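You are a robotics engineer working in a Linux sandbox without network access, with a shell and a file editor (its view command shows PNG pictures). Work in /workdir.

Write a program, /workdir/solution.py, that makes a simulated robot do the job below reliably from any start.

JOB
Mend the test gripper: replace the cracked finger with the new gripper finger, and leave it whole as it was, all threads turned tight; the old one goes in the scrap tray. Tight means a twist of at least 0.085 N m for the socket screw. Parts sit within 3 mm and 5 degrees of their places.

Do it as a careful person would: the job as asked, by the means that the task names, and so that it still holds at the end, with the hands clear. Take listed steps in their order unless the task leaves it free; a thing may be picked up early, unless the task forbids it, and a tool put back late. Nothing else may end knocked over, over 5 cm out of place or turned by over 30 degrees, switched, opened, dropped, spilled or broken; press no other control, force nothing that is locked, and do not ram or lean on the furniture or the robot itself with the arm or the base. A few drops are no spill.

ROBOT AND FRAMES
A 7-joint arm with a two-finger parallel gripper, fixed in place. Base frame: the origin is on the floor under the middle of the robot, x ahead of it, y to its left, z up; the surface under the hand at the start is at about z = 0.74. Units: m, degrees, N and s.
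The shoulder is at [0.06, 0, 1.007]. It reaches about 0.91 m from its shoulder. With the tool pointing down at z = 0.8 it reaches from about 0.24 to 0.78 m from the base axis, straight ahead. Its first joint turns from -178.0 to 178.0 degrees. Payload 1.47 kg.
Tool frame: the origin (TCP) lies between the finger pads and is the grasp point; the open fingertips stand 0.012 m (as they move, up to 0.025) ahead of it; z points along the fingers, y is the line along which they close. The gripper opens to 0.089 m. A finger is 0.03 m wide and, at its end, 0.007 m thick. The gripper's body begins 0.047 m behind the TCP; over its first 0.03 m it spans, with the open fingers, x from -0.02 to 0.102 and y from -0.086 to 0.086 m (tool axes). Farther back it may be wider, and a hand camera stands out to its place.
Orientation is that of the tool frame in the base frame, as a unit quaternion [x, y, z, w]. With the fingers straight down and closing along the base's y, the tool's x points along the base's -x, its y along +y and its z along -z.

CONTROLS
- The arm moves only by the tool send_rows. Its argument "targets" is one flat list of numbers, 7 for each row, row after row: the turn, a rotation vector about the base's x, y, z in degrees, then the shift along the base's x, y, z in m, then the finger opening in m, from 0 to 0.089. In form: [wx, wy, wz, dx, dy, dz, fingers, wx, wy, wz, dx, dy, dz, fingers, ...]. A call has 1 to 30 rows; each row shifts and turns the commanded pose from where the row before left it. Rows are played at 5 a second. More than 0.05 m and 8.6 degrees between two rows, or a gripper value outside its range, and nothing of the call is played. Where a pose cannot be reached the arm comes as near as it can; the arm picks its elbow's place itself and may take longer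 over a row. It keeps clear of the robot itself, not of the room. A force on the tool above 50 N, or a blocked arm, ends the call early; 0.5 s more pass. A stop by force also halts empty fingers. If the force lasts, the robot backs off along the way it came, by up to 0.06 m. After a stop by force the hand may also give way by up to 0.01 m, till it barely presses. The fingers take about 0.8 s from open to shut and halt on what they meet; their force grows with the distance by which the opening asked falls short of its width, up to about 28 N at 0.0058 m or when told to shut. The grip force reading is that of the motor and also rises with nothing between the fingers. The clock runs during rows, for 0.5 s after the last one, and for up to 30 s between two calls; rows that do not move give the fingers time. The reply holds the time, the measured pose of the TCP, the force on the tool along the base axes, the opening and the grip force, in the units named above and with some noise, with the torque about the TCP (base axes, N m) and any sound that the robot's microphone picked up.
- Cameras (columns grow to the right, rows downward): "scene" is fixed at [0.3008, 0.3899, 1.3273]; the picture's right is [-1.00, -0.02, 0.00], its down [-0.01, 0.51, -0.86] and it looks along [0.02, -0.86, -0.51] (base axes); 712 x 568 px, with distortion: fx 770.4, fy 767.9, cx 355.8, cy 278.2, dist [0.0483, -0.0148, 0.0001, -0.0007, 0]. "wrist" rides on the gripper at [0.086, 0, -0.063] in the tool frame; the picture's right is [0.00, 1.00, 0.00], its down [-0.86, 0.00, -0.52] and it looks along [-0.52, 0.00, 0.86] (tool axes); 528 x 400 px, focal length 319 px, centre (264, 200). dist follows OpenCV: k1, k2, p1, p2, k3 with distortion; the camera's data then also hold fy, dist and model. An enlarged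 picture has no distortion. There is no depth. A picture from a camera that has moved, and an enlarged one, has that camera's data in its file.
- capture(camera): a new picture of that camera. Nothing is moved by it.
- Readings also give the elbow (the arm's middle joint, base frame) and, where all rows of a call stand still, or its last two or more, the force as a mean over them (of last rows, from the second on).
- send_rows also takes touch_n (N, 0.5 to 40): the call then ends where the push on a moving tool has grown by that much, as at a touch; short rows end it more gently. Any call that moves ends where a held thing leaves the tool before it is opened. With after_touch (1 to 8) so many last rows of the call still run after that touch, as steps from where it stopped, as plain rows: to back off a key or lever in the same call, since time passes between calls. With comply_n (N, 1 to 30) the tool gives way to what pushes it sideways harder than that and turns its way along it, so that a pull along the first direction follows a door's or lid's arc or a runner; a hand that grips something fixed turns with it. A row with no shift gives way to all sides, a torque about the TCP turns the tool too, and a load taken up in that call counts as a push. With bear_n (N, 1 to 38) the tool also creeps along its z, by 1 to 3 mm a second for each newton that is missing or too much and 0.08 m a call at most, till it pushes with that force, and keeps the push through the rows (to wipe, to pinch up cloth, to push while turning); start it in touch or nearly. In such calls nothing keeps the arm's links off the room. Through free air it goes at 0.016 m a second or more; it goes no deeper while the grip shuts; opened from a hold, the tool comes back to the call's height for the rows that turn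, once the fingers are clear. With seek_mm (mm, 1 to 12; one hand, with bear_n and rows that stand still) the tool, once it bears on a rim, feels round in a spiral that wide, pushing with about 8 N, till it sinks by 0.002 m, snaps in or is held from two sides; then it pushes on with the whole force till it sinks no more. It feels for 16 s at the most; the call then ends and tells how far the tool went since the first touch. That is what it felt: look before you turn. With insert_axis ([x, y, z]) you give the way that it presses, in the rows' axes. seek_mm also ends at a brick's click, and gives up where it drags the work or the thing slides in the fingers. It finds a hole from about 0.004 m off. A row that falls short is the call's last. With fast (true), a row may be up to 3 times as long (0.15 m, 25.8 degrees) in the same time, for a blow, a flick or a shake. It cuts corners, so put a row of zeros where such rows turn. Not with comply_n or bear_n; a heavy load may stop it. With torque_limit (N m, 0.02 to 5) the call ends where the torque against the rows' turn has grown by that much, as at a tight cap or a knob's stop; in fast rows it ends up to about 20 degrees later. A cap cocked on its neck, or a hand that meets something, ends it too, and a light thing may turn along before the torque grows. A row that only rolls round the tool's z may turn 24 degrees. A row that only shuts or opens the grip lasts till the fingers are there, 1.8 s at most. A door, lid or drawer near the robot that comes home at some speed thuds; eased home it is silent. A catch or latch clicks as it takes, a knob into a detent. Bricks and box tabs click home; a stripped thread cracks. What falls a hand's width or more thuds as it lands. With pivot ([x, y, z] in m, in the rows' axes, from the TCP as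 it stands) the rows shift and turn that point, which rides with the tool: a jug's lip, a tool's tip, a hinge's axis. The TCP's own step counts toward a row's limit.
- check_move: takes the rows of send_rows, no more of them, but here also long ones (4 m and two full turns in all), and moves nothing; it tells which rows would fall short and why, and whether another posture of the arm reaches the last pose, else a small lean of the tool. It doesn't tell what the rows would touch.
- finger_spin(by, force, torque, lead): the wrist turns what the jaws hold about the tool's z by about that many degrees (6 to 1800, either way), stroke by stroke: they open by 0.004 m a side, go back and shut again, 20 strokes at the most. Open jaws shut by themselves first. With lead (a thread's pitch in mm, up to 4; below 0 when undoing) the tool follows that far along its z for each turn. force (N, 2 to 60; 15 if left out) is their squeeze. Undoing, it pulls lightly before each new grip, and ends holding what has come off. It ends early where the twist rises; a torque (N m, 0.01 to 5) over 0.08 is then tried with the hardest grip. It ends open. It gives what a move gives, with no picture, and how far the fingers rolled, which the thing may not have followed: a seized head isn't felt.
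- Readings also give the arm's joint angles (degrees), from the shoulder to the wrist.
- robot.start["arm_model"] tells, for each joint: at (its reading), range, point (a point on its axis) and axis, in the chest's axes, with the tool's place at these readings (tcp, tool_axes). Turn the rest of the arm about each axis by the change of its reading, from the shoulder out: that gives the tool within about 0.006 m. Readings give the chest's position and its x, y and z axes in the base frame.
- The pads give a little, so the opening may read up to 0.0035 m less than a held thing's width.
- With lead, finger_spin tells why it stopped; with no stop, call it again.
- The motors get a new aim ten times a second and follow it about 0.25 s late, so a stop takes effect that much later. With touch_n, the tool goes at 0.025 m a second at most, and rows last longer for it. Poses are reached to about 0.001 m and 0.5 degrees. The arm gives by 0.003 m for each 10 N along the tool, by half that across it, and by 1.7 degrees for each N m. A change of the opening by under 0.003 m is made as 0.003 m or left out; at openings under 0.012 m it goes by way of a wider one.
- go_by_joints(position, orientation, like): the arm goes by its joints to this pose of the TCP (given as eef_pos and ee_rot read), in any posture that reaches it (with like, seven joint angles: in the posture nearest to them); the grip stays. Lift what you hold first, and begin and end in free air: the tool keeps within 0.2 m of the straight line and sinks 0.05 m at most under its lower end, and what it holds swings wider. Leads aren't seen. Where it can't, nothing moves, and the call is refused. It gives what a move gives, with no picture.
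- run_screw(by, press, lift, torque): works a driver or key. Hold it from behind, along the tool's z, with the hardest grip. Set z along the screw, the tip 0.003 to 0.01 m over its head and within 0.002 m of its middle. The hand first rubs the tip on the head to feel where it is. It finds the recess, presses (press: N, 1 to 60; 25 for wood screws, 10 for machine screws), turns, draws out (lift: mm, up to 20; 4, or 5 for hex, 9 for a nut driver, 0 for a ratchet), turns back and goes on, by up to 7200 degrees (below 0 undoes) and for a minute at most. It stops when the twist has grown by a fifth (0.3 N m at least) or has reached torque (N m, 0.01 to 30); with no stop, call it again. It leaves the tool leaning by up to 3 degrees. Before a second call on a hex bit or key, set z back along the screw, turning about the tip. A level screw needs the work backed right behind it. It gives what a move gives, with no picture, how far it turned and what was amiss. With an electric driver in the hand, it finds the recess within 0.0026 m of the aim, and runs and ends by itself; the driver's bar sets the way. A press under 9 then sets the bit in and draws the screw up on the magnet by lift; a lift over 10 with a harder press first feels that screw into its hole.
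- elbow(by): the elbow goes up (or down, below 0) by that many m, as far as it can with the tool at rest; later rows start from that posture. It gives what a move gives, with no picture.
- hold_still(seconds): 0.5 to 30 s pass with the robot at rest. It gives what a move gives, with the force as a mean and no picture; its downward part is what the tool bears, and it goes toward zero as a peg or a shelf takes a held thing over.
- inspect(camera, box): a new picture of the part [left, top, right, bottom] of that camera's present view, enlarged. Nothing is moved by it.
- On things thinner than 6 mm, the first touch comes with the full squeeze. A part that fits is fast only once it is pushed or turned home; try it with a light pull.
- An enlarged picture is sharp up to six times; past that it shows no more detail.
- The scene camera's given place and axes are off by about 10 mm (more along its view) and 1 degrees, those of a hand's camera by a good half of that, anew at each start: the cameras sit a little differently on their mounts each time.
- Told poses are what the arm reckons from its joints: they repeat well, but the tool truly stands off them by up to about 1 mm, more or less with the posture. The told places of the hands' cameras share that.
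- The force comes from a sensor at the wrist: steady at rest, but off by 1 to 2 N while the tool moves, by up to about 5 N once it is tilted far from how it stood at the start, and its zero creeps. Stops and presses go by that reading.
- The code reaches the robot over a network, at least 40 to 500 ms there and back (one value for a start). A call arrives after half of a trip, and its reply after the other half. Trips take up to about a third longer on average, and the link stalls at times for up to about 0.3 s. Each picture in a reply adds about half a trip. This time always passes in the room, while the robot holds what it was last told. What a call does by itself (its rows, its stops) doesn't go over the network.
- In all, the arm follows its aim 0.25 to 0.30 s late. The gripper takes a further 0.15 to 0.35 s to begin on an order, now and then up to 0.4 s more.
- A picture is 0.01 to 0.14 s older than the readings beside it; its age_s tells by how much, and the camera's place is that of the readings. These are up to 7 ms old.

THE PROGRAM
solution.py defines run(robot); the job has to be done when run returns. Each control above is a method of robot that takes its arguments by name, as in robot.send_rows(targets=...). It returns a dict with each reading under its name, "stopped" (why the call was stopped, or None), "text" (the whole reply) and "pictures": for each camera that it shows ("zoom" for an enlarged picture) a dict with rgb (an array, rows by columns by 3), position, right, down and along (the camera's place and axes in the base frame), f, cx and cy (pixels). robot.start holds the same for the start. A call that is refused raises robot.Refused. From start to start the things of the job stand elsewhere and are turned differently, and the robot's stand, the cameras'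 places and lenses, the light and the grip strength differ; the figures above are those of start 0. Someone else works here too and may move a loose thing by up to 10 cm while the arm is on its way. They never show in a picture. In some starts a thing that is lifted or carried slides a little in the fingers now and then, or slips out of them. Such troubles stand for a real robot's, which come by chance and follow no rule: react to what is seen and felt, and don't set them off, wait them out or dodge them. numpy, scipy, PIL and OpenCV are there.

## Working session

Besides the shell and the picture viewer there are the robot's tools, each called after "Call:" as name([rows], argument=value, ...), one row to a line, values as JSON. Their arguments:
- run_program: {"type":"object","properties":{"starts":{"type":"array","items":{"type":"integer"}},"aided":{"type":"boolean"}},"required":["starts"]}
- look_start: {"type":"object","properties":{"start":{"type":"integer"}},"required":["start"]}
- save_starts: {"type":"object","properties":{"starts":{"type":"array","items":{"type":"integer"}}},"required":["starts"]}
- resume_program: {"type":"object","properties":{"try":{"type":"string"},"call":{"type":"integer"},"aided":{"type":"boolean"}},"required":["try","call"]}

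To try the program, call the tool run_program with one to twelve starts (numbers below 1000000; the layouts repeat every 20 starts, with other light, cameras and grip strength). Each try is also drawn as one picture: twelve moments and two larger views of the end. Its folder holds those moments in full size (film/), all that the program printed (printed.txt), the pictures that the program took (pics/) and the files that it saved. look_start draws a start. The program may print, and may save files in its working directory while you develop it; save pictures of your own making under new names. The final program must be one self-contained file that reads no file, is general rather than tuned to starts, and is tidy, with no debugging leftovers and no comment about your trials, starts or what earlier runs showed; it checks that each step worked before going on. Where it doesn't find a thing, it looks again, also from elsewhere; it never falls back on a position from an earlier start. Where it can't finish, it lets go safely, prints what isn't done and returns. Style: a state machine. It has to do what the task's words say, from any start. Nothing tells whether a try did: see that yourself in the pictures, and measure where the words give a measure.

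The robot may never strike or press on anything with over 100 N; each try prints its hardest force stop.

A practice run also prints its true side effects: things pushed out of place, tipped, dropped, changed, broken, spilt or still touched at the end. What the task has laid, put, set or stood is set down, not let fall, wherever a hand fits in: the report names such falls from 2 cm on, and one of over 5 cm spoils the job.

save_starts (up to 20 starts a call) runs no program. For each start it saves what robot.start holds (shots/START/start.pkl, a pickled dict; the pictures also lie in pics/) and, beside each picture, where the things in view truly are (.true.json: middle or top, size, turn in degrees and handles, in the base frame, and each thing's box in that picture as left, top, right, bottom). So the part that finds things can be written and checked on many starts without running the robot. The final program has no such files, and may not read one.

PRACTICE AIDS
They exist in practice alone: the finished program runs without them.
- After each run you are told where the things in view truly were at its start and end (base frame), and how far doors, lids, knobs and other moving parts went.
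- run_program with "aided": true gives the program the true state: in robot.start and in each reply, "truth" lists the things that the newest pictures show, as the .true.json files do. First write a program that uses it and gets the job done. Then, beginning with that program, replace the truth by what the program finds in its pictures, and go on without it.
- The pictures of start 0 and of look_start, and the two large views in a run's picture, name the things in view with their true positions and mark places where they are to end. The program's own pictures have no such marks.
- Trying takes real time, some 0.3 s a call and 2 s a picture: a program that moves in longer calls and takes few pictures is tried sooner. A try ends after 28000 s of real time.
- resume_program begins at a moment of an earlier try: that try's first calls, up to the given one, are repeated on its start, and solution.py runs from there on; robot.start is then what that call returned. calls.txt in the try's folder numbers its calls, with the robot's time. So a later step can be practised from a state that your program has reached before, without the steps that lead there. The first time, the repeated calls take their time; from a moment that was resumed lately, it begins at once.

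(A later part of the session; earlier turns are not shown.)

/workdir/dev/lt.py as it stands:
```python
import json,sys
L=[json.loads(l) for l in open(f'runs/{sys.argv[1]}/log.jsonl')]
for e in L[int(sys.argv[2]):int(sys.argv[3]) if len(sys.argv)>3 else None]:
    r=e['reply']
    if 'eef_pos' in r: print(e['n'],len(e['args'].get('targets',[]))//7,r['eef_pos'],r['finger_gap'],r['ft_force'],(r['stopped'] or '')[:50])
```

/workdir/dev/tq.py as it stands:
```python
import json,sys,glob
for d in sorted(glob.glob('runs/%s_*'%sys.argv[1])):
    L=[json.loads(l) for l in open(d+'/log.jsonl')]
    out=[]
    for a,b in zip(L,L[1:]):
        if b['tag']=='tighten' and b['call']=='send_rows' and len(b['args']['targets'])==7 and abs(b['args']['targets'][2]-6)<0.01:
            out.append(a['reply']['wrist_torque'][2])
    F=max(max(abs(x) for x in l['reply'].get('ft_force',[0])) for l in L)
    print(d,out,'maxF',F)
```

```bash
cd /workdir; export OMP_NUM_THREADS=1; tail -n +7 runs/046_start122/notes.txt | cut -c1-200; dev/build.sh; cat src/i_key.py
```

```text
[4 t504] CHECK_THING
[8 t513]    locate the front screw mid [-160.0, -88.7, 4.0] up [-0.15, 0.97, 0.2] y25.1 q0.87
[8 t513]    screw_place astray
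[8 t513] FETCH_STRAY
[17 t531]    take the front screw hold [8.4, -0.0, 23.2] [56.0, 0.0] pitch 0 
[23 t544]    lay [-170.0, -0.4, 2.9] y0
[23 t544] CHECK_THING
[29 t554]    locate the front screw mid [-169.5, 10.5, 4.0] up [-0.0, -0.99, 0.16] y0.1 q0.86
[29 t554]    screw_place astray
[29 t554] FETCH_STRAY
[36 t567]    take the front screw hold [-5.9, -0.0, 39.7] [-15.8, 0.0] pitch 65 
[37 t568] INSERT_SCREW
[40 t573]    confirm the new finger [-141.7, -148.2, 0.0] y-89.7 q0.92
[41 t573]    fit_held [-9.9, 0.4, 39.7] was [-5.9, -0.0, 39.7] lean [-15.7, -0.0] q0.82 
[44 t579]    probe 1.8
[45 t581]    probe 1.7
[46 t583]    probe 1.2
[47 t585]    probe 1.3
[48 t587]    probe 1.3
[49 t590]    probe 1.2
[50 t592]    probe 1.4
[51 t594]    probe 1.3
[52 t596]    probe 1.3
[53 t598]    probe 1.5
[54 t601]    probe 1.7
[55 t604]    probe -6.7
[56 t604]    confirm the new finger [-141.7, -148.2, 0.0] y-89.7 q0.98
[58 t606] UNWIND
[66 t621] CHECK_THING
[70 t629]    locate the front screw mid [-142.2, -135.8, 10.2] up [0.0, -0.0, 1.0] y0.3 q0.95
[70 t629]    screw_place new finger
[70 t629] CLEAR_HAND
2312 lines

# ---------------------------------------------------------------- working the screws with the key

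UNDO, DO_UP = 1, -1     # senses of turning, anticlockwise from above


class Driver:
    """Turns a screw stroke by stroke. Between strokes the key stands in the socket while the hand swings back."""

    def __init__(self, work, screw, sense):
        self.work, self.arm, self.screw, self.sense = work, work.arm, screw, sense
        self.top = screw.pose(0, 0, SCREW_LENGTH)
        self.loose = self.top[2] > SEAT + 0.3 * FREE
        self.deepest = min(0.008, self.top[2] - SEAT + HEAD - 0.0006)     # any deeper, and the tip is beside the head
        self.low, self.high = self.offsets()
        self.turned = 0.0

    def socket(self):
        """Where the key's tip should be by now."""
        top = np.clip(self.top[2] + self.sense * self.turned / 360 * PITCH, SEAT, SEAT + FREE)
        return np.array([*self.top[:2], top - SOCKET])

    def key_yaw(self, offset):
        """The key's heading when the tool heads some degrees off straight out."""
        return self.arm.bearing(self.top) + offset - self.work.hold.yaw

    def offsets(self):
        """The ends of the longest run of tool headings at which the key can stand upright on the screw."""
        fits, runs = self.work.fitting(HANDLE_WIDTH), [[]]
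        for offset in range(-150, 151, 15):
            if fits(self.work.tool_for(Pose.flat(self.top, self.key_yaw(offset)))):
                runs[-1].append(offset)
            else:
                runs.append([])
        run = max(runs, key=len)
        if len(run) < 6:
            raise Trouble("there is no room to turn the key")
        return run[0], run[-1]

    def aim(self, yaw):
        """Brings the tip over the screw, and measures the head from there."""
        work = self.work
        work.travel(work.tool_for(Pose.flat(self.top + HOVER * UP, yaw)))
        view, guess = work.look(self.top, 0.04), Pose(self.top - SCREW_LENGTH * UP, np.eye(3))
        screw, share = fit_shape([view], screw_shape()[:1], lambda d: guess.shifted([*d, 0]), 2, 0.002)
        if share > 0.6:
            self.top = screw(0, 0, SCREW_LENGTH)

    def room(self, way):
        """How far the key can turn one way, in the hold in which it has been brought."""
        return min(self.high + self.arm.wrist if way > 0 else -self.arm.wrist - self.low, self.arm.wrist_room(way))

    def swing(self, degrees):
        """Turns the key about its tip while pressing it down; tells whether the twist rose."""
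        pivot, force = (self.work.held_pose().p - self.arm.pose.p).tolist(), self.arm.reading(4)
        return self.arm.twist(degrees, 7.5, bear_n=force, insert_axis=[0, 0, -1], pivot=pivot, torque_limit=0.12)

    def depth(self):
        return self.top[2] - self.work.held_pose().p[2]

    def feel(self):
        """Presses the key on and turns it to and fro, until it has sunk in and drives; gives how deep it is."""
        for _ in range(4):
            self.arm.press(4, np.zeros((4, 3)))
            if self.depth() > -0.003 or self.arm.force > self.arm.reading(2):
                break
        way = DO_UP if self.room(DO_UP) > 60 else UNDO
        for swings in range(6):
            way, sunk = way if self.room(way) > 30 else -way, swings > 0 and self.depth() > 0.0027
            stiff = self.swing(way * min(40 if sunk else 75, self.room(way)))
            if stiff or sunk or not 0.0006 < self.depth() < self.deepest:
                break
        return self.depth()

    def enter(self):
        """Sets the key into the socket. A loose screw is at once turned as far as the hand goes."""
        work, far_end = self.work, self.low if self.sense == UNDO else self.high
        yaw = self.key_yaw(far_end if self.loose else np.clip(-self.arm.wrist, self.low, self.high))
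        work.gauge_key(yaw)
        self.aim(yaw)
        for hop in HOPS[:7]:
            work.settle(Pose.flat(self.top + 0.7 * hop + 0.008 * UP, yaw))
            depth = self.feel()
            if 0.0027 < depth < self.deepest:
                self.top[2] -= max(0.0, depth - 0.0045)
                if self.loose:
                    self.swing(self.sense * self.room(self.sense))
                    self.count(abs(self.arm.wrist + far_end))
                return
            self.arm.shift(0.012 * UP)
            if not -0.001 < depth < 0.0027:
                break
            work.travel(work.tool_for(Pose.flat(self.top + HOVER * UP, yaw)))
        self.screw.fumbles += 1
        raise Trouble(f"the key did not go into {self.screw.name}")

    def count(self, degrees):
        self.turned += degrees
        self.screw.pose = Pose(self.socket() + (SOCKET - SCREW_LENGTH) * UP, self.screw.pose.R)

    def let_go(self):
        """Leaves the key standing and raises the hand clear of it."""
        self.work.let_go(self.work.held_pose(), OPEN)
        self.arm.move(Pose(self.socket() + (KEY_LENGTH + 0.03) * UP, tool_down(self.arm.pose.yaw)))
        self.arm.tare()

    def regrip(self, skew):
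        """Takes hold of the handle as far back as the wrist goes; the closing jaws may turn it by up to `skew`."""
        work, arm, sense = self.work, self.arm, self.sense
        self.let_go()

        def swing_back():
            room = arm.wrist_room(-sense)
            ahead = (sense * (arm.pose.yaw - work.key.pose.yaw) - room) % 180
            back = room if ahead <= skew else room - (180 - ahead)
            if abs(back) > 3:
                arm.twist(-sense * back, 24)

        swing_back()
        key = work.see_standing_key(self.socket(), SOCKET)
        leaning = not standing(key, 3.5)
        skew = 4 if leaning else skew
        swing_back()
        upright = Pose.flat(self.socket(), key.yaw + wrap(arm.pose.yaw - key.yaw, 180))
        if leaning:
            grip = key_grip(key, wrap(arm.pose.yaw - upright.yaw))
            arm.move(grip.nudged([0, 0, 0, 0, 0, -0.03]), grip, step=0.01)
            work.grasp(work.key, HANDLE_WIDTH)
            arm.move(work.tool_for(upright), step=0.004)
        else:
            arm.move(Pose(self.socket() + KEY_LENGTH * UP, tool_down(arm.pose.yaw)), step=0.015)
            work.key.pose = upright.nudged([0, -key.R[2, 0], 0, 0, 0, 0])
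            work.grasp(work.key, HANDLE_WIDTH)
        self.turned += sense * wrap(upright.yaw - key.yaw)

    def stroke(self, degrees, per_row, limit):
        """Turns by so much at most, as far as the wrist goes; tells whether the twist rose by `limit` before."""
        wrist, degrees = self.arm.wrist, min(degrees, self.arm.wrist_room(self.sense))
        stiff = self.arm.twist(self.sense * degrees, per_row, bear_n=self.arm.reading(3), torque_limit=limit)
        self.count(abs(self.arm.wrist - wrist) * self.arm.gearing)
        return stiff

    def undo(self):
        """Runs the screw out; tells whether it is free.

        A screw that is nearly free would not hold the key up. So the last stroke begins well before that, and the key
        is not let go at all in a screw that is loose already.
        """
        needed = (SEAT + FREE - self.top[2]) / PITCH * 360 + 50
        while needed - self.turned > 230 and not self.loose:
            self.regrip(26)
            room = self.arm.wrist_room(UNDO)
            if self.stroke(max(20, room - 180) if 50 < needed - self.turned - room < 180 else room, 24, 0.6):
                raise Trouble(f"{self.screw.name} does not turn")
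        return self.turned >= needed

    def do_up(self):
        """Runs the screw in, more gently near its seat, and then pulls it tight."""
        brisk = (self.top[2] - SEAT) / PITCH * 360 - 450
        while self.turned < brisk + 1800:
            early = self.turned < brisk
            self.regrip(26 if early else 4)
            if self.stroke(360, 24 if early else 12, 0.12):
                for _ in range(8):
                    if abs(self.arm.torque[2]) < TIGHT and self.arm.wrist_room(self.sense) > 0:
                        self.arm.twist(self.sense * 4, 4)
                if abs(self.arm.torque[2]) >= TIGHT:
                    self.arm.twist(-self.sense * 6, 6)
                    return True
        raise Trouble(f"{self.screw.name} does not come tight")
```

Call:
run_program(starts=[159,160,161,162,163,164,165,166,167,168,169,170])

```text
start 159: the program ran to its end; ended at 905 s after 508 calls; force stops 0; side effects: none; picture: runs/047_start159/film.png
truly, at the start (base frame, m): gripper finger middle [0.559, 0.039, 0.75], turned 123.0 degrees; socket screw middle [0.568, 0.194, 0.773], turned -45.0 degrees; socket screw middle [0.549, 0.176, 0.773], turned -45.0 degrees; cracked finger middle [0.531, 0.161, 0.778], turned -45.0 degrees; scrap top [0.4, 0.315, 0.744], turned -45.0 degrees; scrap tray middle [0.4, 0.315, 0.754], turned -45.0 degrees; plug-in relay middle [0.258, 0.407, 0.758], turned -45.0 degrees; plug-in relay middle [0.306, 0.455, 0.758], turned -45.0 degrees
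truly, at the end (base frame, m): gripper finger middle [0.531, 0.161, 0.778], turned -45.0 degrees; socket screw middle [0.568, 0.194, 0.773], turned 162.0 degrees; socket screw middle [0.549, 0.176, 0.773], turned -149.0 degrees; cracked finger middle [0.4, 0.316, 0.754], turned -45.0 degrees; scrap top [0.4, 0.315, 0.744], turned -45.0 degrees; hex key middle [0.753, 0.175, 0.797], turned -29.0 degrees; scrap tray middle [0.4, 0.315, 0.754], turned -45.0 degrees; tool block middle [0.732, 0.189, 0.756], turned -29.0 degrees; leaflet middle [0.774, 0.426, 0.873], turned -41.0 degrees
done
t 905.0 calls 508

start 160: the program ran to its end; ended at 886 s after 502 calls; force stops 0; side effects: none; picture: runs/047_start160/film.png
truly, at the start (base frame, m): gripper finger middle [0.125, -0.36, 0.75], turned -2.0 degrees; socket screw middle [0.3, -0.462, 0.773], turned -135.0 degrees; socket screw middle [0.282, -0.443, 0.773], turned -135.0 degrees; cracked finger middle [0.267, -0.425, 0.778], turned -135.0 degrees; scrap top [0.421, -0.294, 0.744], turned -135.0 degrees; plug-in relay middle [0.513, -0.152, 0.758], turned -135.0 degrees; motor driver middle [0.477, -0.074, 0.753], turned -135.0 degrees; plug-in relay middle [0.561, -0.2, 0.758], turned -135.0 degrees; motor driver middle [0.527, -0.025, 0.755], turned -135.0 degrees; scrap tray middle [0.421, -0.294, 0.754], turned -135.0 degrees; processor card middle [0.615, -0.265, 0.776], turned -135.0 degrees; motor driver middle [0.576, 0.025, 0.753], turned -135.0 degrees; card stand middle [0.617, -0.267, 0.748], turned -135.0 degrees; motor driver middle [0.626, 0.074, 0.755], turned -135.0 degrees
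truly, at the end (base frame, m): gripper finger middle [0.267, -0.425, 0.778], turned -135.0 degrees; socket screw middle [0.3, -0.462, 0.773], turned 147.0 degrees; socket screw middle [0.282, -0.443, 0.773], turned 56.0 degrees; cracked finger middle [0.421, -0.296, 0.754], turned -135.0 degrees; scrap top [0.421, -0.294, 0.744], turned -135.0 degrees; hex key middle [0.206, -0.653, 0.797], turned -125.0 degrees; scrap tray middle [0.421, -0.294, 0.754], turned -135.0 degrees; tool block middle [0.221, -0.632, 0.756], turned -123.0 degrees; leaflet middle [0.551, -0.541, 0.873], turned -131.0 degrees; plug-in relay middle [0.513, -0.152, 0.758], turned -135.0 degrees
scrap_old: it slipped out of the fingers
check_thing: the cracked finger is not to be seen
done
t 886.2 calls 502

start 161: the program ran to its end; ended at 785 s after 445 calls; force stops 0; side effects: none; picture: runs/047_start161/film.png
truly, at the start (base frame, m): gripper finger middle [0.332, 0.534, 0.75], turned -96.0 degrees; socket screw middle [0.214, 0.639, 0.773], turned 0.0 degrees; socket screw middle [0.214, 0.613, 0.773], turned 0.0 degrees; cracked finger middle [0.212, 0.589, 0.778], turned 0.0 degrees; scrap top [0.01, 0.605, 0.744], turned 0.0 degrees; hex key middle [0.36, 0.664, 0.797], turned -7.0 degrees; scrap tray middle [0.01, 0.605, 0.754], turned 0.0 degrees; tool block middle [0.334, 0.669, 0.756], turned -7.0 degrees
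truly, at the end (base frame, m): gripper finger middle [0.212, 0.588, 0.778], turned 1.0 degrees; socket screw middle [0.214, 0.639, 0.773], turned -109.0 degrees; socket screw middle [0.214, 0.613, 0.773], turned 177.0 degrees; cracked finger middle [0.01, 0.607, 0.754], turned -1.0 degrees; scrap top [0.01, 0.605, 0.744], turned 0.0 degrees; hex key middle [0.359, 0.661, 0.797], turned -8.0 degrees; tool block middle [0.334, 0.667, 0.756], turned -8.0 degrees; scrap tray middle [0.01, 0.605, 0.754], turned 0.0 degrees; leaflet middle [0.268, 0.922, 0.873], turned 12.0 degrees
tighten: the key did not go into the front screw
done
t 784.5 calls 445

start 162: the program ran to its end; ended at 1165 s after 652 calls; force stops 0; side effects: none; picture: runs/047_start162/film.png
truly, at the start (base frame, m): gripper finger middle [0.43, 0.16, 0.75], turned 113.0 degrees; socket screw middle [0.426, 0.336, 0.773], turned -45.0 degrees; socket screw middle [0.408, 0.317, 0.773], turned -45.0 degrees; cracked finger middle [0.389, 0.302, 0.778], turned -45.0 degrees; scrap top [0.258, 0.456, 0.744], turned -45.0 degrees; hex key middle [0.572, 0.228, 0.797], turned -14.0 degrees; tool block middle [0.548, 0.235, 0.756], turned -14.0 degrees
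truly, at the end (base frame, m): gripper finger middle [0.389, 0.303, 0.778], turned -45.0 degrees; socket screw middle [0.426, 0.336, 0.773], turned -163.0 degrees; socket screw middle [0.408, 0.317, 0.773], turned -12.0 degrees; cracked finger middle [0.259, 0.456, 0.754], turned -45.0 degrees; scrap top [0.258, 0.456, 0.744], turned -45.0 degrees; hex key middle [0.572, 0.229, 0.797], turned 165.0 degrees; tool block middle [0.547, 0.235, 0.756], turned -15.0 degrees; scrap tray middle [0.258, 0.456, 0.754], turned -45.0 degrees; leaflet middle [0.618, 0.587, 0.873], turned -44.0 degrees; plug-in relay middle [0.117, 0.548, 0.758], turned -45.0 degrees
undo: it slipped out of the fingers
check_thing: the hex key is not where it seemed to be
done
t 1165.2 calls 652

start 163: the program ran to its end; ended at 829 s after 477 calls; force stops 0; side effects: none; picture: runs/047_start163/film.png
truly, at the start (base frame, m): gripper finger middle [0.458, 0.197, 0.75], turned 26.0 degrees; socket screw middle [0.497, 0.407, 0.773], turned -45.0 degrees; socket screw middle [0.479, 0.388, 0.773], turned -45.0 degrees; cracked finger middle [0.46, 0.373, 0.778], turned -45.0 degrees; scrap top [0.329, 0.527, 0.744], turned -45.0 degrees; hex key middle [0.648, 0.274, 0.797], turned -34.0 degrees; tool block middle [0.628, 0.29, 0.756], turned -34.0 degrees
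truly, at the end (base frame, m): gripper finger middle [0.46, 0.373, 0.778], turned -45.0 degrees; socket screw middle [0.497, 0.407, 0.773], turned -155.0 degrees; socket screw middle [0.479, 0.388, 0.773], turned 150.0 degrees; cracked finger middle [0.331, 0.527, 0.754], turned -45.0 degrees; scrap top [0.329, 0.527, 0.744], turned -45.0 degrees; hex key middle [0.649, 0.274, 0.797], turned -35.0 degrees; tool block middle [0.627, 0.289, 0.756], turned -34.0 degrees; scrap tray middle [0.329, 0.527, 0.754], turned -45.0 degrees; leaflet middle [0.61, 0.662, 0.873], turned -42.0 degrees
done
t 829.2 calls 477

start 164: the program ran to its end; ended at 882 s after 487 calls; force stops 0; side effects: none; picture: runs/047_start164/film.png
truly, at the start (base frame, m): gripper finger middle [0.171, -0.567, 0.75], turned 162.0 degrees; socket screw middle [0.336, -0.497, 0.773], turned -135.0 degrees; socket screw middle [0.317, -0.479, 0.773], turned -135.0 degrees; cracked finger middle [0.302, -0.46, 0.778], turned -135.0 degrees; scrap top [0.456, -0.329, 0.744], turned -135.0 degrees; scrap tray middle [0.456, -0.329, 0.754], turned -135.0 degrees
truly, at the end (base frame, m): gripper finger middle [0.302, -0.46, 0.778], turned -135.0 degrees; socket screw middle [0.336, -0.497, 0.773], turned 85.0 degrees; socket screw middle [0.317, -0.479, 0.773], turned 116.0 degrees; cracked finger middle [0.458, -0.33, 0.754], turned -135.0 degrees; scrap top [0.456, -0.329, 0.744], turned -135.0 degrees; hex key middle [0.317, -0.709, 0.797], turned -135.0 degrees; scrap tray middle [0.456, -0.329, 0.754], turned -135.0 degrees; tool block middle [0.333, -0.69, 0.756], turned -135.0 degrees; plug-in relay middle [0.548, -0.187, 0.758], turned -135.0 degrees
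done
t 882.3 calls 487

start 165: the program ran to its end; ended at 881 s after 543 calls; force stops 0; side effects: none; picture: runs/047_start165/film.png
truly, at the start (base frame, m): gripper finger middle [0.475, 0.235, 0.75], turned -126.0 degrees; socket screw middle [0.426, 0.407, 0.773], turned -45.0 degrees; socket screw middle [0.408, 0.388, 0.773], turned -45.0 degrees; cracked finger middle [0.389, 0.373, 0.778], turned -45.0 degrees; scrap top [0.258, 0.527, 0.744], turned -45.0 degrees; hex key middle [0.536, 0.279, 0.797], turned -41.0 degrees; tool block middle [0.517, 0.297, 0.756], turned -41.0 degrees; scrap tray middle [0.258, 0.527, 0.754], turned -45.0 degrees; leaflet middle [0.646, 0.539, 0.873], turned -43.0 degrees; plug-in relay middle [0.117, 0.619, 0.758], turned -45.0 degrees
truly, at the end (base frame, m): gripper finger middle [0.389, 0.373, 0.778], turned -45.0 degrees; socket screw middle [0.426, 0.407, 0.773], turned -148.0 degrees; socket screw middle [0.408, 0.388, 0.773], turned 159.0 degrees; cracked finger middle [0.258, 0.529, 0.754], turned -45.0 degrees; scrap top [0.258, 0.527, 0.744], turned -45.0 degrees; hex key middle [0.537, 0.279, 0.797], turned -42.0 degrees; tool block middle [0.517, 0.297, 0.756], turned -42.0 degrees; scrap tray middle [0.258, 0.527, 0.754], turned -45.0 degrees; leaflet middle [0.646, 0.539, 0.873], turned -43.0 degrees; plug-in relay middle [0.117, 0.619, 0.758], turned -45.0 degrees
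done
t 880.8 calls 543

start 166: the program ran to its end; ended at 875 s after 532 calls; force stops 0; side effects: none; picture: runs/047_start166/film.png
truly, at the start (base frame, m): gripper finger middle [0.474, 0.246, 0.75], turned -57.0 degrees; socket screw middle [0.462, 0.442, 0.773], turned -45.0 degrees; socket screw middle [0.443, 0.424, 0.773], turned -45.0 degrees; cracked finger middle [0.425, 0.408, 0.778], turned -45.0 degrees; scrap top [0.293, 0.562, 0.744], turned -45.0 degrees; hex key middle [0.577, 0.338, 0.797], turned -48.0 degrees; tool block middle [0.561, 0.358, 0.756], turned -48.0 degrees; scrap tray middle [0.293, 0.562, 0.754], turned -45.0 degrees
truly, at the end (base frame, m): gripper finger middle [0.425, 0.408, 0.778], turned -45.0 degrees; socket screw middle [0.462, 0.442, 0.773], turned -151.0 degrees; socket screw middle [0.443, 0.424, 0.773], turned 147.0 degrees; cracked finger middle [0.293, 0.562, 0.754], turned -45.0 degrees; scrap top [0.293, 0.562, 0.744], turned -45.0 degrees; hex key middle [0.576, 0.337, 0.797], turned 132.0 degrees; tool block middle [0.561, 0.358, 0.756], turned -48.0 degrees; scrap tray middle [0.293, 0.562, 0.754], turned -45.0 degrees; leaflet middle [0.616, 0.619, 0.873], turned -46.0 degrees
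done
t 874.6 calls 532

start 167: the program ran to its end; ended at 805 s after 470 calls; force stops 0; side effects: none; picture: runs/047_start167/film.png
truly, at the start (base frame, m): gripper finger middle [0.118, -0.479, 0.75], turned -153.0 degrees; socket screw middle [0.3, -0.462, 0.773], turned -135.0 degrees; socket screw middle [0.282, -0.443, 0.773], turned -135.0 degrees; cracked finger middle [0.267, -0.425, 0.778], turned -135.0 degrees; scrap top [0.421, -0.294, 0.744], turned -135.0 degrees; plug-in relay middle [0.513, -0.152, 0.758], turned -135.0 degrees; motor driver middle [0.477, -0.074, 0.753], turned -135.0 degrees; motor driver middle [0.527, -0.025, 0.755], turned -135.0 degrees; plug-in relay middle [0.561, -0.2, 0.758], turned -135.0 degrees; motor driver middle [0.576, 0.025, 0.753], turned -135.0 degrees; processor card middle [0.615, -0.265, 0.776], turned -135.0 degrees; scrap tray middle [0.421, -0.294, 0.754], turned -135.0 degrees; card stand middle [0.617, -0.267, 0.748], turned -135.0 degrees; motor driver middle [0.626, 0.074, 0.755], turned -135.0 degrees; motor driver middle [0.675, 0.124, 0.755], turned -135.0 degrees
truly, at the end (base frame, m): gripper finger middle [0.266, -0.424, 0.778], turned -135.0 degrees; socket screw middle [0.3, -0.462, 0.773], turned 82.0 degrees; socket screw middle [0.282, -0.443, 0.773], turned 124.0 degrees; cracked finger middle [0.423, -0.294, 0.754], turned -135.0 degrees; scrap top [0.421, -0.294, 0.744], turned -135.0 degrees; hex key middle [0.227, -0.646, 0.797], turned 62.0 degrees; scrap tray middle [0.421, -0.294, 0.754], turned -135.0 degrees; tool block middle [0.238, -0.622, 0.756], turned -117.0 degrees; leaflet middle [0.575, -0.56, 0.873], turned -143.0 degrees
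done
t 804.8 calls 470

start 168: the program ran to its end; ended at 897 s after 507 calls; force stops 0; side effects: none; picture: runs/047_start168/film.png
truly, at the start (base frame, m): gripper finger middle [0.373, -0.229, 0.75], turned -35.0 degrees; socket screw middle [0.489, -0.064, 0.773], turned -90.0 degrees; socket screw middle [0.463, -0.064, 0.773], turned -90.0 degrees; cracked finger middle [0.439, -0.061, 0.778], turned -90.0 degrees; scrap top [0.455, 0.14, 0.744], turned -90.0 degrees; scrap tray middle [0.455, 0.14, 0.754], turned -90.0 degrees; processor card middle [0.572, 0.298, 0.776], turned -90.0 degrees; plug-in relay middle [0.488, 0.305, 0.758], turned -90.0 degrees; plug-in relay middle [0.42, 0.305, 0.758], turned -90.0 degrees; card stand middle [0.575, 0.298, 0.748], turned -90.0 degrees; hex key middle [0.499, -0.257, 0.797], turned -100.0 degrees; leaflet middle [0.779, -0.094, 0.873], turned -89.0 degrees; tool block middle [0.505, -0.232, 0.756], turned -100.0 degrees
truly, at the end (base frame, m): gripper finger middle [0.439, -0.062, 0.778], turned -90.0 degrees; socket screw middle [0.489, -0.064, 0.773], turned 159.0 degrees; socket screw middle [0.463, -0.064, 0.773], turned -179.0 degrees; cracked finger middle [0.454, 0.14, 0.754], turned -89.0 degrees; scrap top [0.455, 0.14, 0.744], turned -90.0 degrees; hex key middle [0.5, -0.259, 0.797], turned 80.0 degrees; tool block middle [0.505, -0.232, 0.756], turned -100.0 degrees; scrap tray middle [0.455, 0.14, 0.754], turned -90.0 degrees; leaflet middle [0.779, -0.094, 0.873], turned -89.0 degrees
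done
t 897.4 calls 507

start 169: the program ran to its end; ended at 1256 s after 617 calls; force stops 0; side effects: none; picture: runs/047_start169/film.png
truly, at the start (base frame, m): gripper finger middle [0.575, 0.046, 0.75], turned -171.0 degrees; socket screw middle [0.568, 0.265, 0.773], turned -45.0 degrees; socket screw middle [0.549, 0.247, 0.773], turned -45.0 degrees; cracked finger middle [0.531, 0.232, 0.778], turned -45.0 degrees; scrap top [0.4, 0.385, 0.744], turned -45.0 degrees; plug-in relay middle [0.258, 0.477, 0.758], turned -45.0 degrees; motor driver middle [0.18, 0.442, 0.753], turned -45.0 degrees; scrap tray middle [0.4, 0.385, 0.754], turned -45.0 degrees; plug-in relay middle [0.306, 0.525, 0.758], turned -45.0 degrees; motor driver middle [0.131, 0.491, 0.755], turned -45.0 degrees; processor card middle [0.371, 0.58, 0.776], turned -45.0 degrees; motor driver middle [0.081, 0.541, 0.753], turned -45.0 degrees; card stand middle [0.373, 0.582, 0.748], turned -45.0 degrees; motor driver middle [0.032, 0.59, 0.755], turned -45.0 degrees
truly, at the end (base frame, m): gripper finger middle [0.53, 0.231, 0.778], turned -45.0 degrees; socket screw middle [0.568, 0.265, 0.773], turned -93.0 degrees; socket screw middle [0.549, 0.247, 0.773], turned -140.0 degrees; cracked finger middle [0.401, 0.387, 0.754], turned -45.0 degrees; scrap top [0.4, 0.385, 0.744], turned -45.0 degrees; hex key middle [0.726, 0.178, 0.797], turned 145.0 degrees; tool block middle [0.706, 0.194, 0.756], turned -35.0 degrees; scrap tray middle [0.4, 0.385, 0.754], turned -45.0 degrees; leaflet middle [0.788, 0.391, 0.873], turned -59.0 degrees
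insert_screw: it slipped out of the fingers
fetch_stray: the fingers did not get hold of the rear screw
check_thing: the rear screw is not where it seemed to be
fetch_stray: it slipped out of the fingers
insert_screw: it slipped out of the fingers
done
t 1256.2 calls 617

start 170: the program ran to its end; ended at 1004 s after 570 calls; force stops 0; side effects: none; picture: runs/047_start170/film.png
truly, at the start (base frame, m): gripper finger middle [0.094, -0.467, 0.75], turned 85.0 degrees; socket screw middle [0.23, -0.462, 0.773], turned -135.0 degrees; socket screw middle [0.211, -0.443, 0.773], turned -135.0 degrees; cracked finger middle [0.196, -0.425, 0.778], turned -135.0 degrees; scrap top [0.35, -0.293, 0.744], turned -135.0 degrees; scrap tray middle [0.35, -0.293, 0.754], turned -135.0 degrees; plug-in relay middle [0.442, -0.152, 0.758], turned -135.0 degrees; plug-in relay middle [0.49, -0.2, 0.758], turned -135.0 degrees; motor driver middle [0.407, -0.074, 0.753], turned -135.0 degrees; processor card middle [0.545, -0.265, 0.776], turned -135.0 degrees
truly, at the end (base frame, m): gripper finger middle [0.196, -0.425, 0.778], turned -134.0 degrees; socket screw middle [0.23, -0.462, 0.773], turned -13.0 degrees; socket screw middle [0.211, -0.443, 0.773], turned 112.0 degrees; cracked finger middle [0.351, -0.296, 0.754], turned -135.0 degrees; scrap top [0.35, -0.293, 0.744], turned -135.0 degrees; hex key middle [0.151, -0.607, 0.797], turned -138.0 degrees; tool block middle [0.172, -0.589, 0.756], turned -138.0 degrees; scrap tray middle [0.35, -0.293, 0.754], turned -135.0 degrees; leaflet middle [0.347, -0.665, 0.873], turned -146.0 degrees
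take_screw: the rear screw is stuck
done
t 1004.1 calls 570
```

```bash
cd /workdir; export OMP_NUM_THREADS=1; python3 dev/tq.py 047; grep -n "!!" -B3 -A14 runs/047_start169/notes.txt | cut -c1-170 | grep -v probe | head -90
```

```text
runs/047_start159 [0.21, 0.23] maxF 8.1
runs/047_start160 [0.21, 0.21] maxF 9.2
runs/047_start161 [0.22, 0.27] maxF 8.5
runs/047_start162 [0.24, 0.27] maxF 9.1
runs/047_start163 [0.28, 0.22] maxF 8.0
runs/047_start164 [0.25, 0.24] maxF 9.4
runs/047_start165 [0.21, 0.22] maxF 7.7
runs/047_start166 [0.24, 0.22] maxF 8.3
runs/047_start167 [0.21, 0.29] maxF 7.7
runs/047_start168 [0.21, 0.23] maxF 10.2
runs/047_start169 [0.21, 0.2] maxF 8.9
runs/047_start170 [0.23, 0.24] maxF 9.8
79-[224 t409]    measure_screws [[-0.3, 0.1, 4.3]]  yaw 45.39
80-[230 t420]    take the rear screw hold [2.4, 0.0, 36.6] [0.0, -0.0] pitch 0 
81-[231 t422] INSERT_SCREW
82:[232 t425] !! Dropped it slipped out of the fingers q0.90 s0.96
83-[232 t425] EMPTY_HAND
84-[239 t445] CHECK_THING
85-[244 t455]    spot the rear screw [-167.0, 53.5, 6.0] y-41 n72
86-[248 t466]    locate the rear screw mid [-167.2, 48.1, 4.0] up [-0.07, 0.98, 0.2] y-171.5 q0.85
87-[248 t466]    screw_place astray
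88-[248 t466] FETCH_STRAY
89-[255 t505]    take the rear screw hold [-17.6, 0.0, 24.9] [56.1, -0.0] pitch 0 
90-[260 t518]    lay [-170.0, 50.4, 2.9] y-180
91-[260 t518] UNWIND
92-[268 t534] CHECK_THING
93-[272 t542]    locate the rear screw mid [-170.4, 39.8, 4.0] up [-0.01, -0.98, 0.18] y178.7 q0.91
94-[272 t542]    screw_place astray
95-[272 t542] FETCH_STRAY
96:[283 t563] !! Trouble the fingers did not get hold of the rear screw q0.91 s0.69
97-[283 t563] CHECK_THING
98:[290 t576] !! Trouble the rear screw is not where it seemed to be q0.00 s0.69
99-[290 t576] CHECK_THING
100-[294 t588]    spot the rear screw [-213.9, 69.0, 6.0] y-41 n72
101-[299 t600]    locate the rear screw mid [-211.3, 72.5, 3.9] up [0.11, 0.98, 0.16] y-46.0 q0.85
102-[299 t600]    screw_place astray
103-[299 t600] FETCH_STRAY
104-[308 t627]    take the rear screw hold [7.1, -0.0, 23.3] [-56.6, 0.0] pitch 0 
105:[310 t631] !! Dropped it slipped out of the fingers q0.85 s0.80
106-[310 t631] EMPTY_HAND
107-[317 t653] CHECK_THING
108-[322 t662]    spot the rear screw [-164.1, 75.9, 6.0] y-49 n72
109-[326 t674]    locate the rear screw mid [-167.9, 71.2, 4.7] up [-0.14, 0.96, 0.24] y148.3 q0.85
110-[326 t674]    screw_place astray
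111-[326 t674] FETCH_STRAY
112-[334 t704]    take the rear screw hold [-17.1, -0.0, 25.2] [55.5, 0.0] pitch 0 
113-[339 t716]    lay [-170.0, 80.4, 2.9] y-180
114-[339 t716] CHECK_THING
115-[344 t725]    locate the rear screw mid [-169.0, 70.0, 3.8] up [-0.0, -0.98, 0.18] y180.0 q0.92
116-[344 t725]    screw_place astray
117-[344 t725] FETCH_STRAY
118-[351 t738]    take the rear screw hold [-6.0, 0.0, 39.9] [-14.8, -0.0] pitch 65 
119-[352 t740] INSERT_SCREW
120:[353 t744] !! Dropped it slipped out of the fingers q0.92 s0.79
121-[353 t744] EMPTY_HAND
122-[360 t765] CHECK_THING
123-[366 t776]    spot the rear screw [-178.5, -2.4, 6.0] y-49 n72
124-[370 t786]    locate the rear screw mid [-178.1, 3.6, 4.2] up [0.02, 0.98, 0.19] y-14.2 q0.93
125-[370 t786]    screw_place astray
126-[370 t786] FETCH_STRAY
127-[377 t806]    take the rear screw hold [-6.0, -0.0, 39.7] [-13.7, 0.0] pitch 65 
128-[378 t808] INSERT_SCREW
129-[381 t819]    confirm the new finger [-162.3, -187.9, 0.0] y-126.4 q0.96
130-[382 t819]    fit_held [-6.3, -0.4, 39.5] was [-6.0, -0.0, 39.7] lean [-11.7, -0.0] q0.93 
132-[386 t825]    confirm the new finger [-162.3, -187.9, 0.0] y-126.4 q0.91
133-[388 t828] CHECK_THING
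134-[393 t837]    locate the rear screw mid [-169.9, -199.1, 9.7] up [0.0, -0.0, 1.0] y-51.4 q0.99
```

```bash
cd /workdir; grep -n "!!" -B8 -A8 runs/047_start161/notes.txt | cut -c1-170;  grep -n "!!" -B14 -A10 runs/047_start170/notes.txt | cut -c1-170; grep -n "!!" -B2 -A8 runs/047_start160/notes.txt | cut -c1-170; grep -n "!!" -B2 -A8 runs/047_start162/notes.txt | cut -c1-170
```

```text
108-[301 t527]    confirm the key's block [40.4, -120.4, 0.0] y-97.9 q0.93
109-[302 t527]    see_standing_key lean [-1.6, -2.2] s0.94 q0.97 true tilt None
110-[307 t535]    take the hex key hold [-16.6, 0.0, 91.3] [10.0, -0.0] pitch 12 
111-[308 t536] TIGHTEN
112-[311 t542]    fit_held [-16.3, -0.8, 93.5] was [-17.0, -0.0, 93.3] lean [9.5, 0.0] q0.81 
113-[313 t547]    gauge_key [-15.0, -0.9, 91.6]
114-[315 t548]    aim [-13.0, 0.3, 48.6] q0.94
115-[318 t554]    swing -75 stiff False tip [-0.0, 0.3, 6.1] F[-0.7, -1.5, 3.4]
116:[319 t554] !! Trouble the key did not go into the front screw q0.94 s0.94
117-[319 t554] TIGHTEN
118-[322 t558]    fit_held [-12.0, -1.2, 97.3] was [-15.9, -0.9, 96.5] lean [7.1, 0.0] q0.83 
119-[324 t563]    gauge_key [-12.5, -1.2, 98.3]
120-[326 t564]    aim [-13.0, 0.2, 48.6] q0.83
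121-[332 t572]    swing -75 stiff False tip [0.3, 0.8, -4.1] F[-1.5, -1.3, 4.2]
122-[333 t574]    swing -40 stiff False tip [0.8, 0.9, -4.1] F[-1.8, -0.5, 2.2]
123-[334 t580]    swing -182 stiff False tip [0.4, -0.4, -4.7] F[-0.5, 0.1, 3.4]
124-[338 t585]    see_standing_key lean [-0.2, 0.1] s0.94 q0.96 true tilt None
67-[188 t335]    measure_screws [[0.2, -0.2, 4.7], [-0.4, -0.1, 4.6]]  yaw -44.68
68-[193 t345]    take the front screw hold [-3.2, 0.0, 36.1] [-0.2, -0.0] pitch 0 
69-[194 t347] INSERT_SCREW
70-[196 t352]    confirm the new finger [-110.6, -120.6, 0.0] y-140.3 q0.96
71-[197 t352]    fit_held [-4.2, -0.4, 36.0] was [-3.2, 0.0, 36.1] lean [2.1, -0.0] q0.87 
72-[200 t358]    probe -12.7
73-[201 t358]    confirm the new finger [-110.6, -120.6, 0.0] y-140.3 q0.95
74-[203 t361] UNWIND
75-[212 t378] CHECK_THING
76-[216 t385]    locate the front screw mid [-100.7, -113.2, 10.7] up [0.0, -0.0, 1.0] y-140.3 q0.97
77-[216 t385]    screw_place new finger
78-[216 t385] TAKE_SCREW
79-[225 t406]    measure_screws [[-0.5, -0.2, 4.7]]  yaw -44.68
80-[230 t416]    take the rear screw hold [2.1, 0.0, 35.8] [-0.0, -0.0] pitch 0 
81:[233 t420] !! Trouble the rear screw is stuck q0.89 s0.93
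82-[233 t420] TAKE_KEY
83-[237 t426]    confirm the key's block [60.6, -131.5, 0.0] y-93.3 q0.93
84-[238 t426]    see_standing_key lean [0.0, -0.5] s0.93 q1.00 true tilt None
85-[246 t437]    take the hex key hold [0.4, -0.0, 93.1] [-0.3, 0.0] pitch 1 
86-[247 t438] UNDO
87-[250 t444]    fit_held [0.5, -1.0, 93.0] was [0.4, -0.0, 93.1] lean [-0.5, 0.0] q1.00 
88-[252 t450]    gauge_key [0.2, -1.0, 93.6]
89-[254 t451]    aim [13.0, 0.1, 48.7] q0.85
90-[258 t458]    swing 75 stiff False tip [0.5, 0.6, -4.2] F[0.4, 0.0, 0.8]
91-[259 t459]    swing 40 stiff True tip [0.8, -0.0, -4.2] F[-1.1, -0.6, 0.8]
91-[256 t444]    take the cracked finger hold [41.1, 0.0, 31.8] [-0.0, -0.0] pitch 0 
92-[257 t445] SCRAP_OLD
93:[258 t447] !! Dropped it slipped out of the fingers q0.97 s0.85
94-[258 t447] CHECK_THING
95:[263 t455] !! Trouble the cracked finger is not to be seen q0.98 s0.36
96-[263 t455] CHECK_THING
97-[267 t468]    locate the cracked finger mid [-41.4, 2.7, 38.7] up [0.02, -0.09, 1.0] y-12.4 q0.96
98-[267 t468]    old_place astray
99-[267 t468] FETCH_STRAY
100-[273 t486]    take the cracked finger hold [41.2, 0.0, 31.7] [-1.2, -0.0] pitch 0 
101-[274 t487] SCRAP_OLD
102-[276 t490]    confirm the scrap tray [-19.1, 203.2, 0.0] y-179.9 q0.94
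103-[280 t497]    lay [18.0, 200.8, 3.0] y0
42-[129 t214] UNDO
43-[131 t222]    heard: thud
44:[131 t222] !! Dropped it slipped out of the fingers q0.97 s0.87
45-[131 t222] CHECK_THING
46-[138 t231]    spot the hex key [60.4, -70.5, 6.0] y17 n51
47-[143 t244]    locate the hex key mid [49.1, -41.3, 40.1] up [0.0, 0.74, -0.67] y16.1 q0.96
48-[143 t244]    key_place astray
49-[143 t244] FETCH_STRAY
50-[145 t250]    confirm the key's block [26.9, -157.5, 0.0] y-59.7 q0.97
51-[150 t274]    take the hex key hold [-14.9, -0.0, 6.0] [42.4, 0.0] pitch 0 
52-[156 t288]    lay [-80.0, -186.2, 48.8] y0
--
76-[195 t366]    probe -3.0
77-[198 t370] CHECK_THING
78:[204 t381] !! Trouble the hex key is not where it seemed to be q0.18 s0.26
79-[204 t381] CHECK_THING
80-[209 t402]    spot the hex key [98.9, -203.6, 6.0] y11 n51
81-[216 t418]    locate the hex key mid [86.6, -160.7, 8.1] up [-0.01, 1.0, -0.01] y9.1 q0.96
82-[216 t418]    key_place astray
83-[216 t418] FETCH_STRAY
84-[218 t424]    confirm the key's block [26.9, -157.3, 0.0] y-59.8 q1.00
85-[224 t450]    take the hex key hold [-29.9, 0.0, 19.5] [57.3, -0.0] pitch 0 
86-[230 t463]    lay [-80.0, -191.0, 8.0] y0
```

```bash
cd /workdir; export OMP_NUM_THREADS=1; python3 dev/lt.py 047_start169 272 286; sed -n 42,125p runs/047_start162/notes.txt | cut -c1-170 | grep -v "probe\|swing"
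```

```text
273 1 [0.4088, 0.1639, 0.8757] 0.0248 [0.5, -0.3, 0.2] 
274 30 [0.4272, 0.146, 0.8044] 0.0248 [0.6, 0.2, 0.3] 
275 7 [0.4274, 0.1456, 0.8047] 0.0248 [0.9, 0.1, -0.2] 
276 2 [0.4277, 0.1455, 0.7845] 0.0248 [0.8, 0.2, -0.3] 
277 1 [0.4275, 0.1455, 0.7845] 0.0248 [0.8, 0.2, -0.4] 
278 1 [0.428, 0.1467, 0.7846] 0.0248 [0.7, 0.1, -0.6] 
279 1 [0.4279, 0.1466, 0.7846] 0.0248 [0.8, 0.0, -0.7] 
280 1 [0.4278, 0.1454, 0.7847] 0.0248 [0.8, 0.0, -0.3] 
281 6 [0.4269, 0.146, 0.7643] 0.0248 [0.6, 0.6, -0.3] 
282 1 [0.4269, 0.1458, 0.7643] 0.0 [0.8, 0.5, -0.4] 
283 1 [0.4269, 0.1458, 0.7644] 0.0248 [0.9, 0.5, -0.1] 
284 1 [0.4273, 0.1458, 0.7698] 0.0248 [0.8, 0.5, -0.3] 
285 1 [0.4274, 0.1458, 0.7697] 0.0887 [0.6, 0.4, -0.3] 
286 20 [0.4127, 0.1487, 0.8631] 0.0887 [0.5, 0.0, 0.3] 
[129 t214] UNDO
[131 t222]    heard: thud
[131 t222] !! Dropped it slipped out of the fingers q0.97 s0.87
[131 t222] CHECK_THING
[138 t231]    spot the hex key [60.4, -70.5, 6.0] y17 n51
[143 t244]    locate the hex key mid [49.1, -41.3, 40.1] up [0.0, 0.74, -0.67] y16.1 q0.96
[143 t244]    key_place astray
[143 t244] FETCH_STRAY
[145 t250]    confirm the key's block [26.9, -157.5, 0.0] y-59.7 q0.97
[150 t274]    take the hex key hold [-14.9, -0.0, 6.0] [42.4, 0.0] pitch 0 
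[156 t288]    lay [-80.0, -186.2, 48.8] y0
[156 t288] CHECK_THING
[161 t298]    locate the hex key mid [-79.6, -144.4, 8.2] up [0.0, -1.0, 0.01] y-0.3 q0.99
[161 t298]    key_place astray
[161 t298] FETCH_STRAY
[163 t300]    confirm the key's block [26.9, -157.4, 0.0] y-59.7 q1.00
[168 t309]    take the hex key hold [27.5, -0.0, 58.4] [-40.2, 0.0] pitch 45 
[169 t311] STOW_KEY
[198 t370] CHECK_THING
[204 t381] !! Trouble the hex key is not where it seemed to be q0.18 s0.26
[204 t381] CHECK_THING
[209 t402]    spot the hex key [98.9, -203.6, 6.0] y11 n51
[216 t418]    locate the hex key mid [86.6, -160.7, 8.1] up [-0.01, 1.0, -0.01] y9.1 q0.96
[216 t418]    key_place astray
[216 t418] FETCH_STRAY
[218 t424]    confirm the key's block [26.9, -157.3, 0.0] y-59.8 q1.00
[224 t450]    take the hex key hold [-29.9, 0.0, 19.5] [57.3, -0.0] pitch 0 
[230 t463]    lay [-80.0, -191.0, 8.0] y0
[230 t463] CHECK_THING
[235 t472]    locate the hex key mid [-78.6, -139.8, 8.4] up [-0.0, -1.0, -0.02] y-0.1 q0.95
[235 t472]    key_place astray
[235 t472] FETCH_STRAY
[237 t474]    confirm the key's block [26.8, -157.1, 0.0] y-59.8 q0.95
[244 t486]    take the hex key hold [28.3, 0.0, 57.5] [-41.2, -0.0] pitch 45 
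[245 t487] STOW_KEY
[258 t511] CHECK_THING
[264 t522]    locate the hex key mid [41.5, -181.6, 56.4] up [0.04, -0.03, 1.0] y-179.9 q0.98
[264 t522]    key_place astray
[264 t522] FETCH_STRAY
[266 t524]    confirm the key's block [26.8, -157.4, 0.0] y-59.9 q0.83
[271 t534]    take the hex key hold [0.2, 0.0, 92.6] [0.0, -0.0] pitch 3 
[272 t535] UNDO
[276 t541]    fit_held [0.1, -0.2, 90.7] was [0.2, 0.0, 90.6] lean [0.1, 0.0] q1.00 
[278 t546]    gauge_key [-0.6, -0.2, 91.9]
[280 t548]    aim [-13.3, 0.1, 49.0] q0.85
[286 t560]    see_key_lean lean [0.1, 0.0] 
[287 t562] UNDO
[290 t564]    fit_held [-0.3, 0.5, 91.9] was [-0.6, -0.2, 91.9] lean [-0.1, 0.0] q1.00 
[292 t568]    gauge_key [-0.3, 0.5, 96.0]
[294 t569]    aim [13.2, -0.3, 44.0] q0.99
[302 t580]    see_standing_key lean [-0.2, 0.3] s0.23 q0.93 true tilt None
[305 t588]    stroke stiff False turned 290 tip [-0.1, -0.3, -0.2] F[-0.8, -0.9, 5.7] T0.0
[309 t595]    see_standing_key lean [0.3, -0.1] s0.23 q0.90 true tilt None
[312 t602]    stroke stiff False turned 657 tip [-0.2, 0.1, -0.6] F[0.1, -0.9, 3.3] T0.0
[316 t609]    see_standing_key lean [-0.1, 0.1] s0.23 q0.89 true tilt None
[319 t616]    stroke stiff False turned 1022 tip [0.2, -0.1, -0.1] F[-0.6, -0.2, 3.4] T-0.01
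[323 t623]    see_standing_key lean [-0.1, -0.2] s0.23 q0.92 true tilt None
[326 t630]    stroke stiff False turned 1386 tip [0.1, -0.1, -0.0] F[-0.8, -0.2, 3.5] T-0.01
[330 t637]    see_standing_key lean [0.1, -0.2] s0.23 q0.94 true tilt None
[333 t642]    stroke stiff False turned 1569 tip [-0.6, -0.1, -0.1] F[-2.2, -0.8, 5.7] T0.0
[337 t647]    see_standing_key lean [0.0, 0.2] s0.23 q0.94 true tilt None
```

```bash
cd /workdir; export OMP_NUM_THREADS=1; sed -n 59,78p runs/047_start162/notes.txt | cut -c1-170; python3 dev/lt.py 047_start162 168 199; sed -n 92,108p runs/047_start162/notes.txt | cut -c1-170;  python3 dev/lt.py 047_start162 244 259
```

```text
[169 t311] STOW_KEY
[179 t329]    probe 6.1
[180 t331]    probe 5.9
[181 t333]    probe 5.9
[182 t335]    probe 5.8
[183 t338]    probe 5.5
[184 t340]    probe 5.6
[185 t342]    probe 4.6
[186 t344]    probe 4.3
[187 t347]    probe 3.6
[188 t349]    probe 3.2
[189 t351]    probe 2.8
[190 t354]    probe 2.5
[191 t356]    probe 1.3
[192 t358]    probe 0.6
[193 t361]    probe -1.1
[194 t363]    probe -2.5
[195 t366]    probe -3.0
[198 t370] CHECK_THING
[204 t381] !! Trouble the hex key is not where it seemed to be q0.18 s0.26
169 4 [0.4565, 0.1755, 0.7846] 0.0048 [0.0, -0.2, -0.1] 
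170 19 [0.4926, 0.1991, 0.8423] 0.0048 [0.0, -0.3, 0.1] 
171 15 [0.5464, 0.2349, 0.8421] 0.0048 [-0.1, -0.1, -0.3] 
172 8 [0.5542, 0.2395, 0.8471] 0.0048 [0.0, 0.0, -0.1] 
173 2 [0.5547, 0.2397, 0.8439] 0.0048 [-0.2, 0.0, -0.2] 
174 1 [0.5547, 0.2395, 0.8439] 0.0048 [-0.1, -0.2, -0.2] 
175 1 [0.5541, 0.2385, 0.8435] 0.0048 [0.1, -0.4, -0.1] 
176 1 [0.5548, 0.2398, 0.8438] 0.0048 [-0.1, -0.2, -0.2] 
177 1 [0.5542, 0.2384, 0.8437] 0.0048 [0.0, -0.2, -0.1] 
178 1 [0.5543, 0.2386, 0.8438] 0.0048 [0.2, -0.3, -0.2] 
179 9 [0.5557, 0.2392, 0.8421] 0.0048 [0.1, -0.3, -0.1] 
180 9 [0.5534, 0.2399, 0.8419] 0.0048 [0.2, -0.2, -0.2] 
181 8 [0.5561, 0.2379, 0.8419] 0.0048 [0.1, -0.3, -0.2] 
182 8 [0.554, 0.2407, 0.8418] 0.0048 [-0.1, -0.1, 0.0] 
183 8 [0.5548, 0.2371, 0.8415] 0.0048 [-0.3, -0.2, -0.2] 
184 8 [0.5562, 0.2392, 0.8416] 0.0048 [0.0, -0.3, -0.1] 
185 8 [0.553, 0.2389, 0.8406] 0.0048 [-0.1, -0.2, -0.1] 
186 8 [0.5535, 0.2413, 0.8403] 0.0048 [0.1, -0.6, 0.1] 
187 8 [0.5557, 0.2368, 0.8396] 0.0048 [0.0, -0.5, 0.0] 
188 8 [0.5561, 0.2412, 0.8392] 0.0048 [0.1, -0.4, 0.0] 
189 8 [0.553, 0.2366, 0.8388] 0.0048 [-0.1, -0.4, 0.0] 
190 7 [0.5584, 0.2385, 0.8385] 0.0048 [0.1, -0.5, -0.1] 
191 7 [0.5513, 0.2391, 0.8373] 0.0048 [0.2, -0.3, -0.3] 
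192 7 [0.5515, 0.2409, 0.8366] 0.0048 [0.1, -0.4, -0.1] 
193 7 [0.5584, 0.237, 0.8349] 0.0048 [0.2, -0.4, -0.2] 
194 6 [0.554, 0.2425, 0.8335] 0.0048 [0.2, -0.4, -0.1] 
195 6 [0.555, 0.2351, 0.833] 0.0048 [0.0, -0.5, -0.1] 
196 9 [0.5549, 0.2347, 0.8277] 0.0048 [0.1, -0.1, 0.0] stopped in row 5: the force on the tool changed by
197 1 [0.5542, 0.2349, 0.8279] 0.012 [0.0, -0.6, 0.2] 
198 3 [0.5234, 0.2529, 0.8634] 0.012 [0.0, -0.4, 0.4] 
199 1 [0.5236, 0.253, 0.8633] 0.0883 [-0.1, -0.6, 0.3] 
[244 t486]    take the hex key hold [28.3, 0.0, 57.5] [-41.2, -0.0] pitch 45 
[245 t487] STOW_KEY
[255 t506]    probe -9.0
[258 t511] CHECK_THING
[264 t522]    locate the hex key mid [41.5, -181.6, 56.4] up [0.04, -0.03, 1.0] y-179.9 q0.98
[264 t522]    key_place astray
[264 t522] FETCH_STRAY
[266 t524]    confirm the key's block [26.8, -157.4, 0.0] y-59.9 q0.83
[271 t534]    take the hex key hold [0.2, 0.0, 92.6] [0.0, -0.0] pitch 3 
[272 t535] UNDO
[276 t541]    fit_held [0.1, -0.2, 90.7] was [0.2, 0.0, 90.6] lean [0.1, 0.0] q1.00 
[278 t546]    gauge_key [-0.6, -0.2, 91.9]
[280 t548]    aim [-13.3, 0.1, 49.0] q0.85
[283 t553]    swing 75 stiff False tip [0.4, -0.1, -4.2] F[-0.8, -0.3, 4.2]
[284 t554]    swing 40 stiff False tip [0.3, -0.7, -4.4] F[-1.0, -0.5, 3.3]
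[285 t560]    swing 187 stiff False tip [0.3, -0.2, -4.2] F[-0.1, -0.4, 3.6]
[286 t560]    see_key_lean lean [0.1, 0.0] 
245 4 [0.454, 0.179, 0.7849] 0.0048 [-0.6, -0.4, 0.1] 
246 20 [0.4951, 0.2054, 0.8418] 0.0048 [-0.7, 0.4, 0.3] 
247 14 [0.5532, 0.2416, 0.8414] 0.0048 [-0.1, 0.0, 0.5] 
248 8 [0.5569, 0.244, 0.8464] 0.0048 [-0.5, -0.3, 0.2] 
249 2 [0.5571, 0.2442, 0.8434] 0.0048 [-0.5, -0.2, -0.1] 
250 1 [0.557, 0.2442, 0.8432] 0.0048 [-0.1, -0.3, 0.2] 
251 1 [0.557, 0.2442, 0.8433] 0.0048 [-0.3, -0.5, 0.2] 
252 1 [0.5578, 0.2426, 0.8431] 0.0048 [-0.1, -0.4, 0.2] 
253 1 [0.557, 0.2441, 0.8433] 0.0048 [-0.2, -0.1, 0.0] 
254 1 [0.5583, 0.2435, 0.843] 0.0048 [-0.4, 0.0, 0.0] 
255 9 [0.5571, 0.2433, 0.8264] 0.0048 [-0.3, -0.3, 0.2] 
256 7 [0.5573, 0.2427, 0.8096] 0.0048 [0.0, -0.6, 1.9] stopped in row 7: the force on the tool changed by
257 1 [0.557, 0.2427, 0.81] 0.012 [1.6, -1.9, 3.2] 
258 3 [0.5311, 0.2685, 0.8443] 0.012 [-0.3, -0.2, 0.4] 
259 1 [0.5312, 0.2686, 0.8442] 0.0883 [-0.3, -0.1, 0.5] 
```

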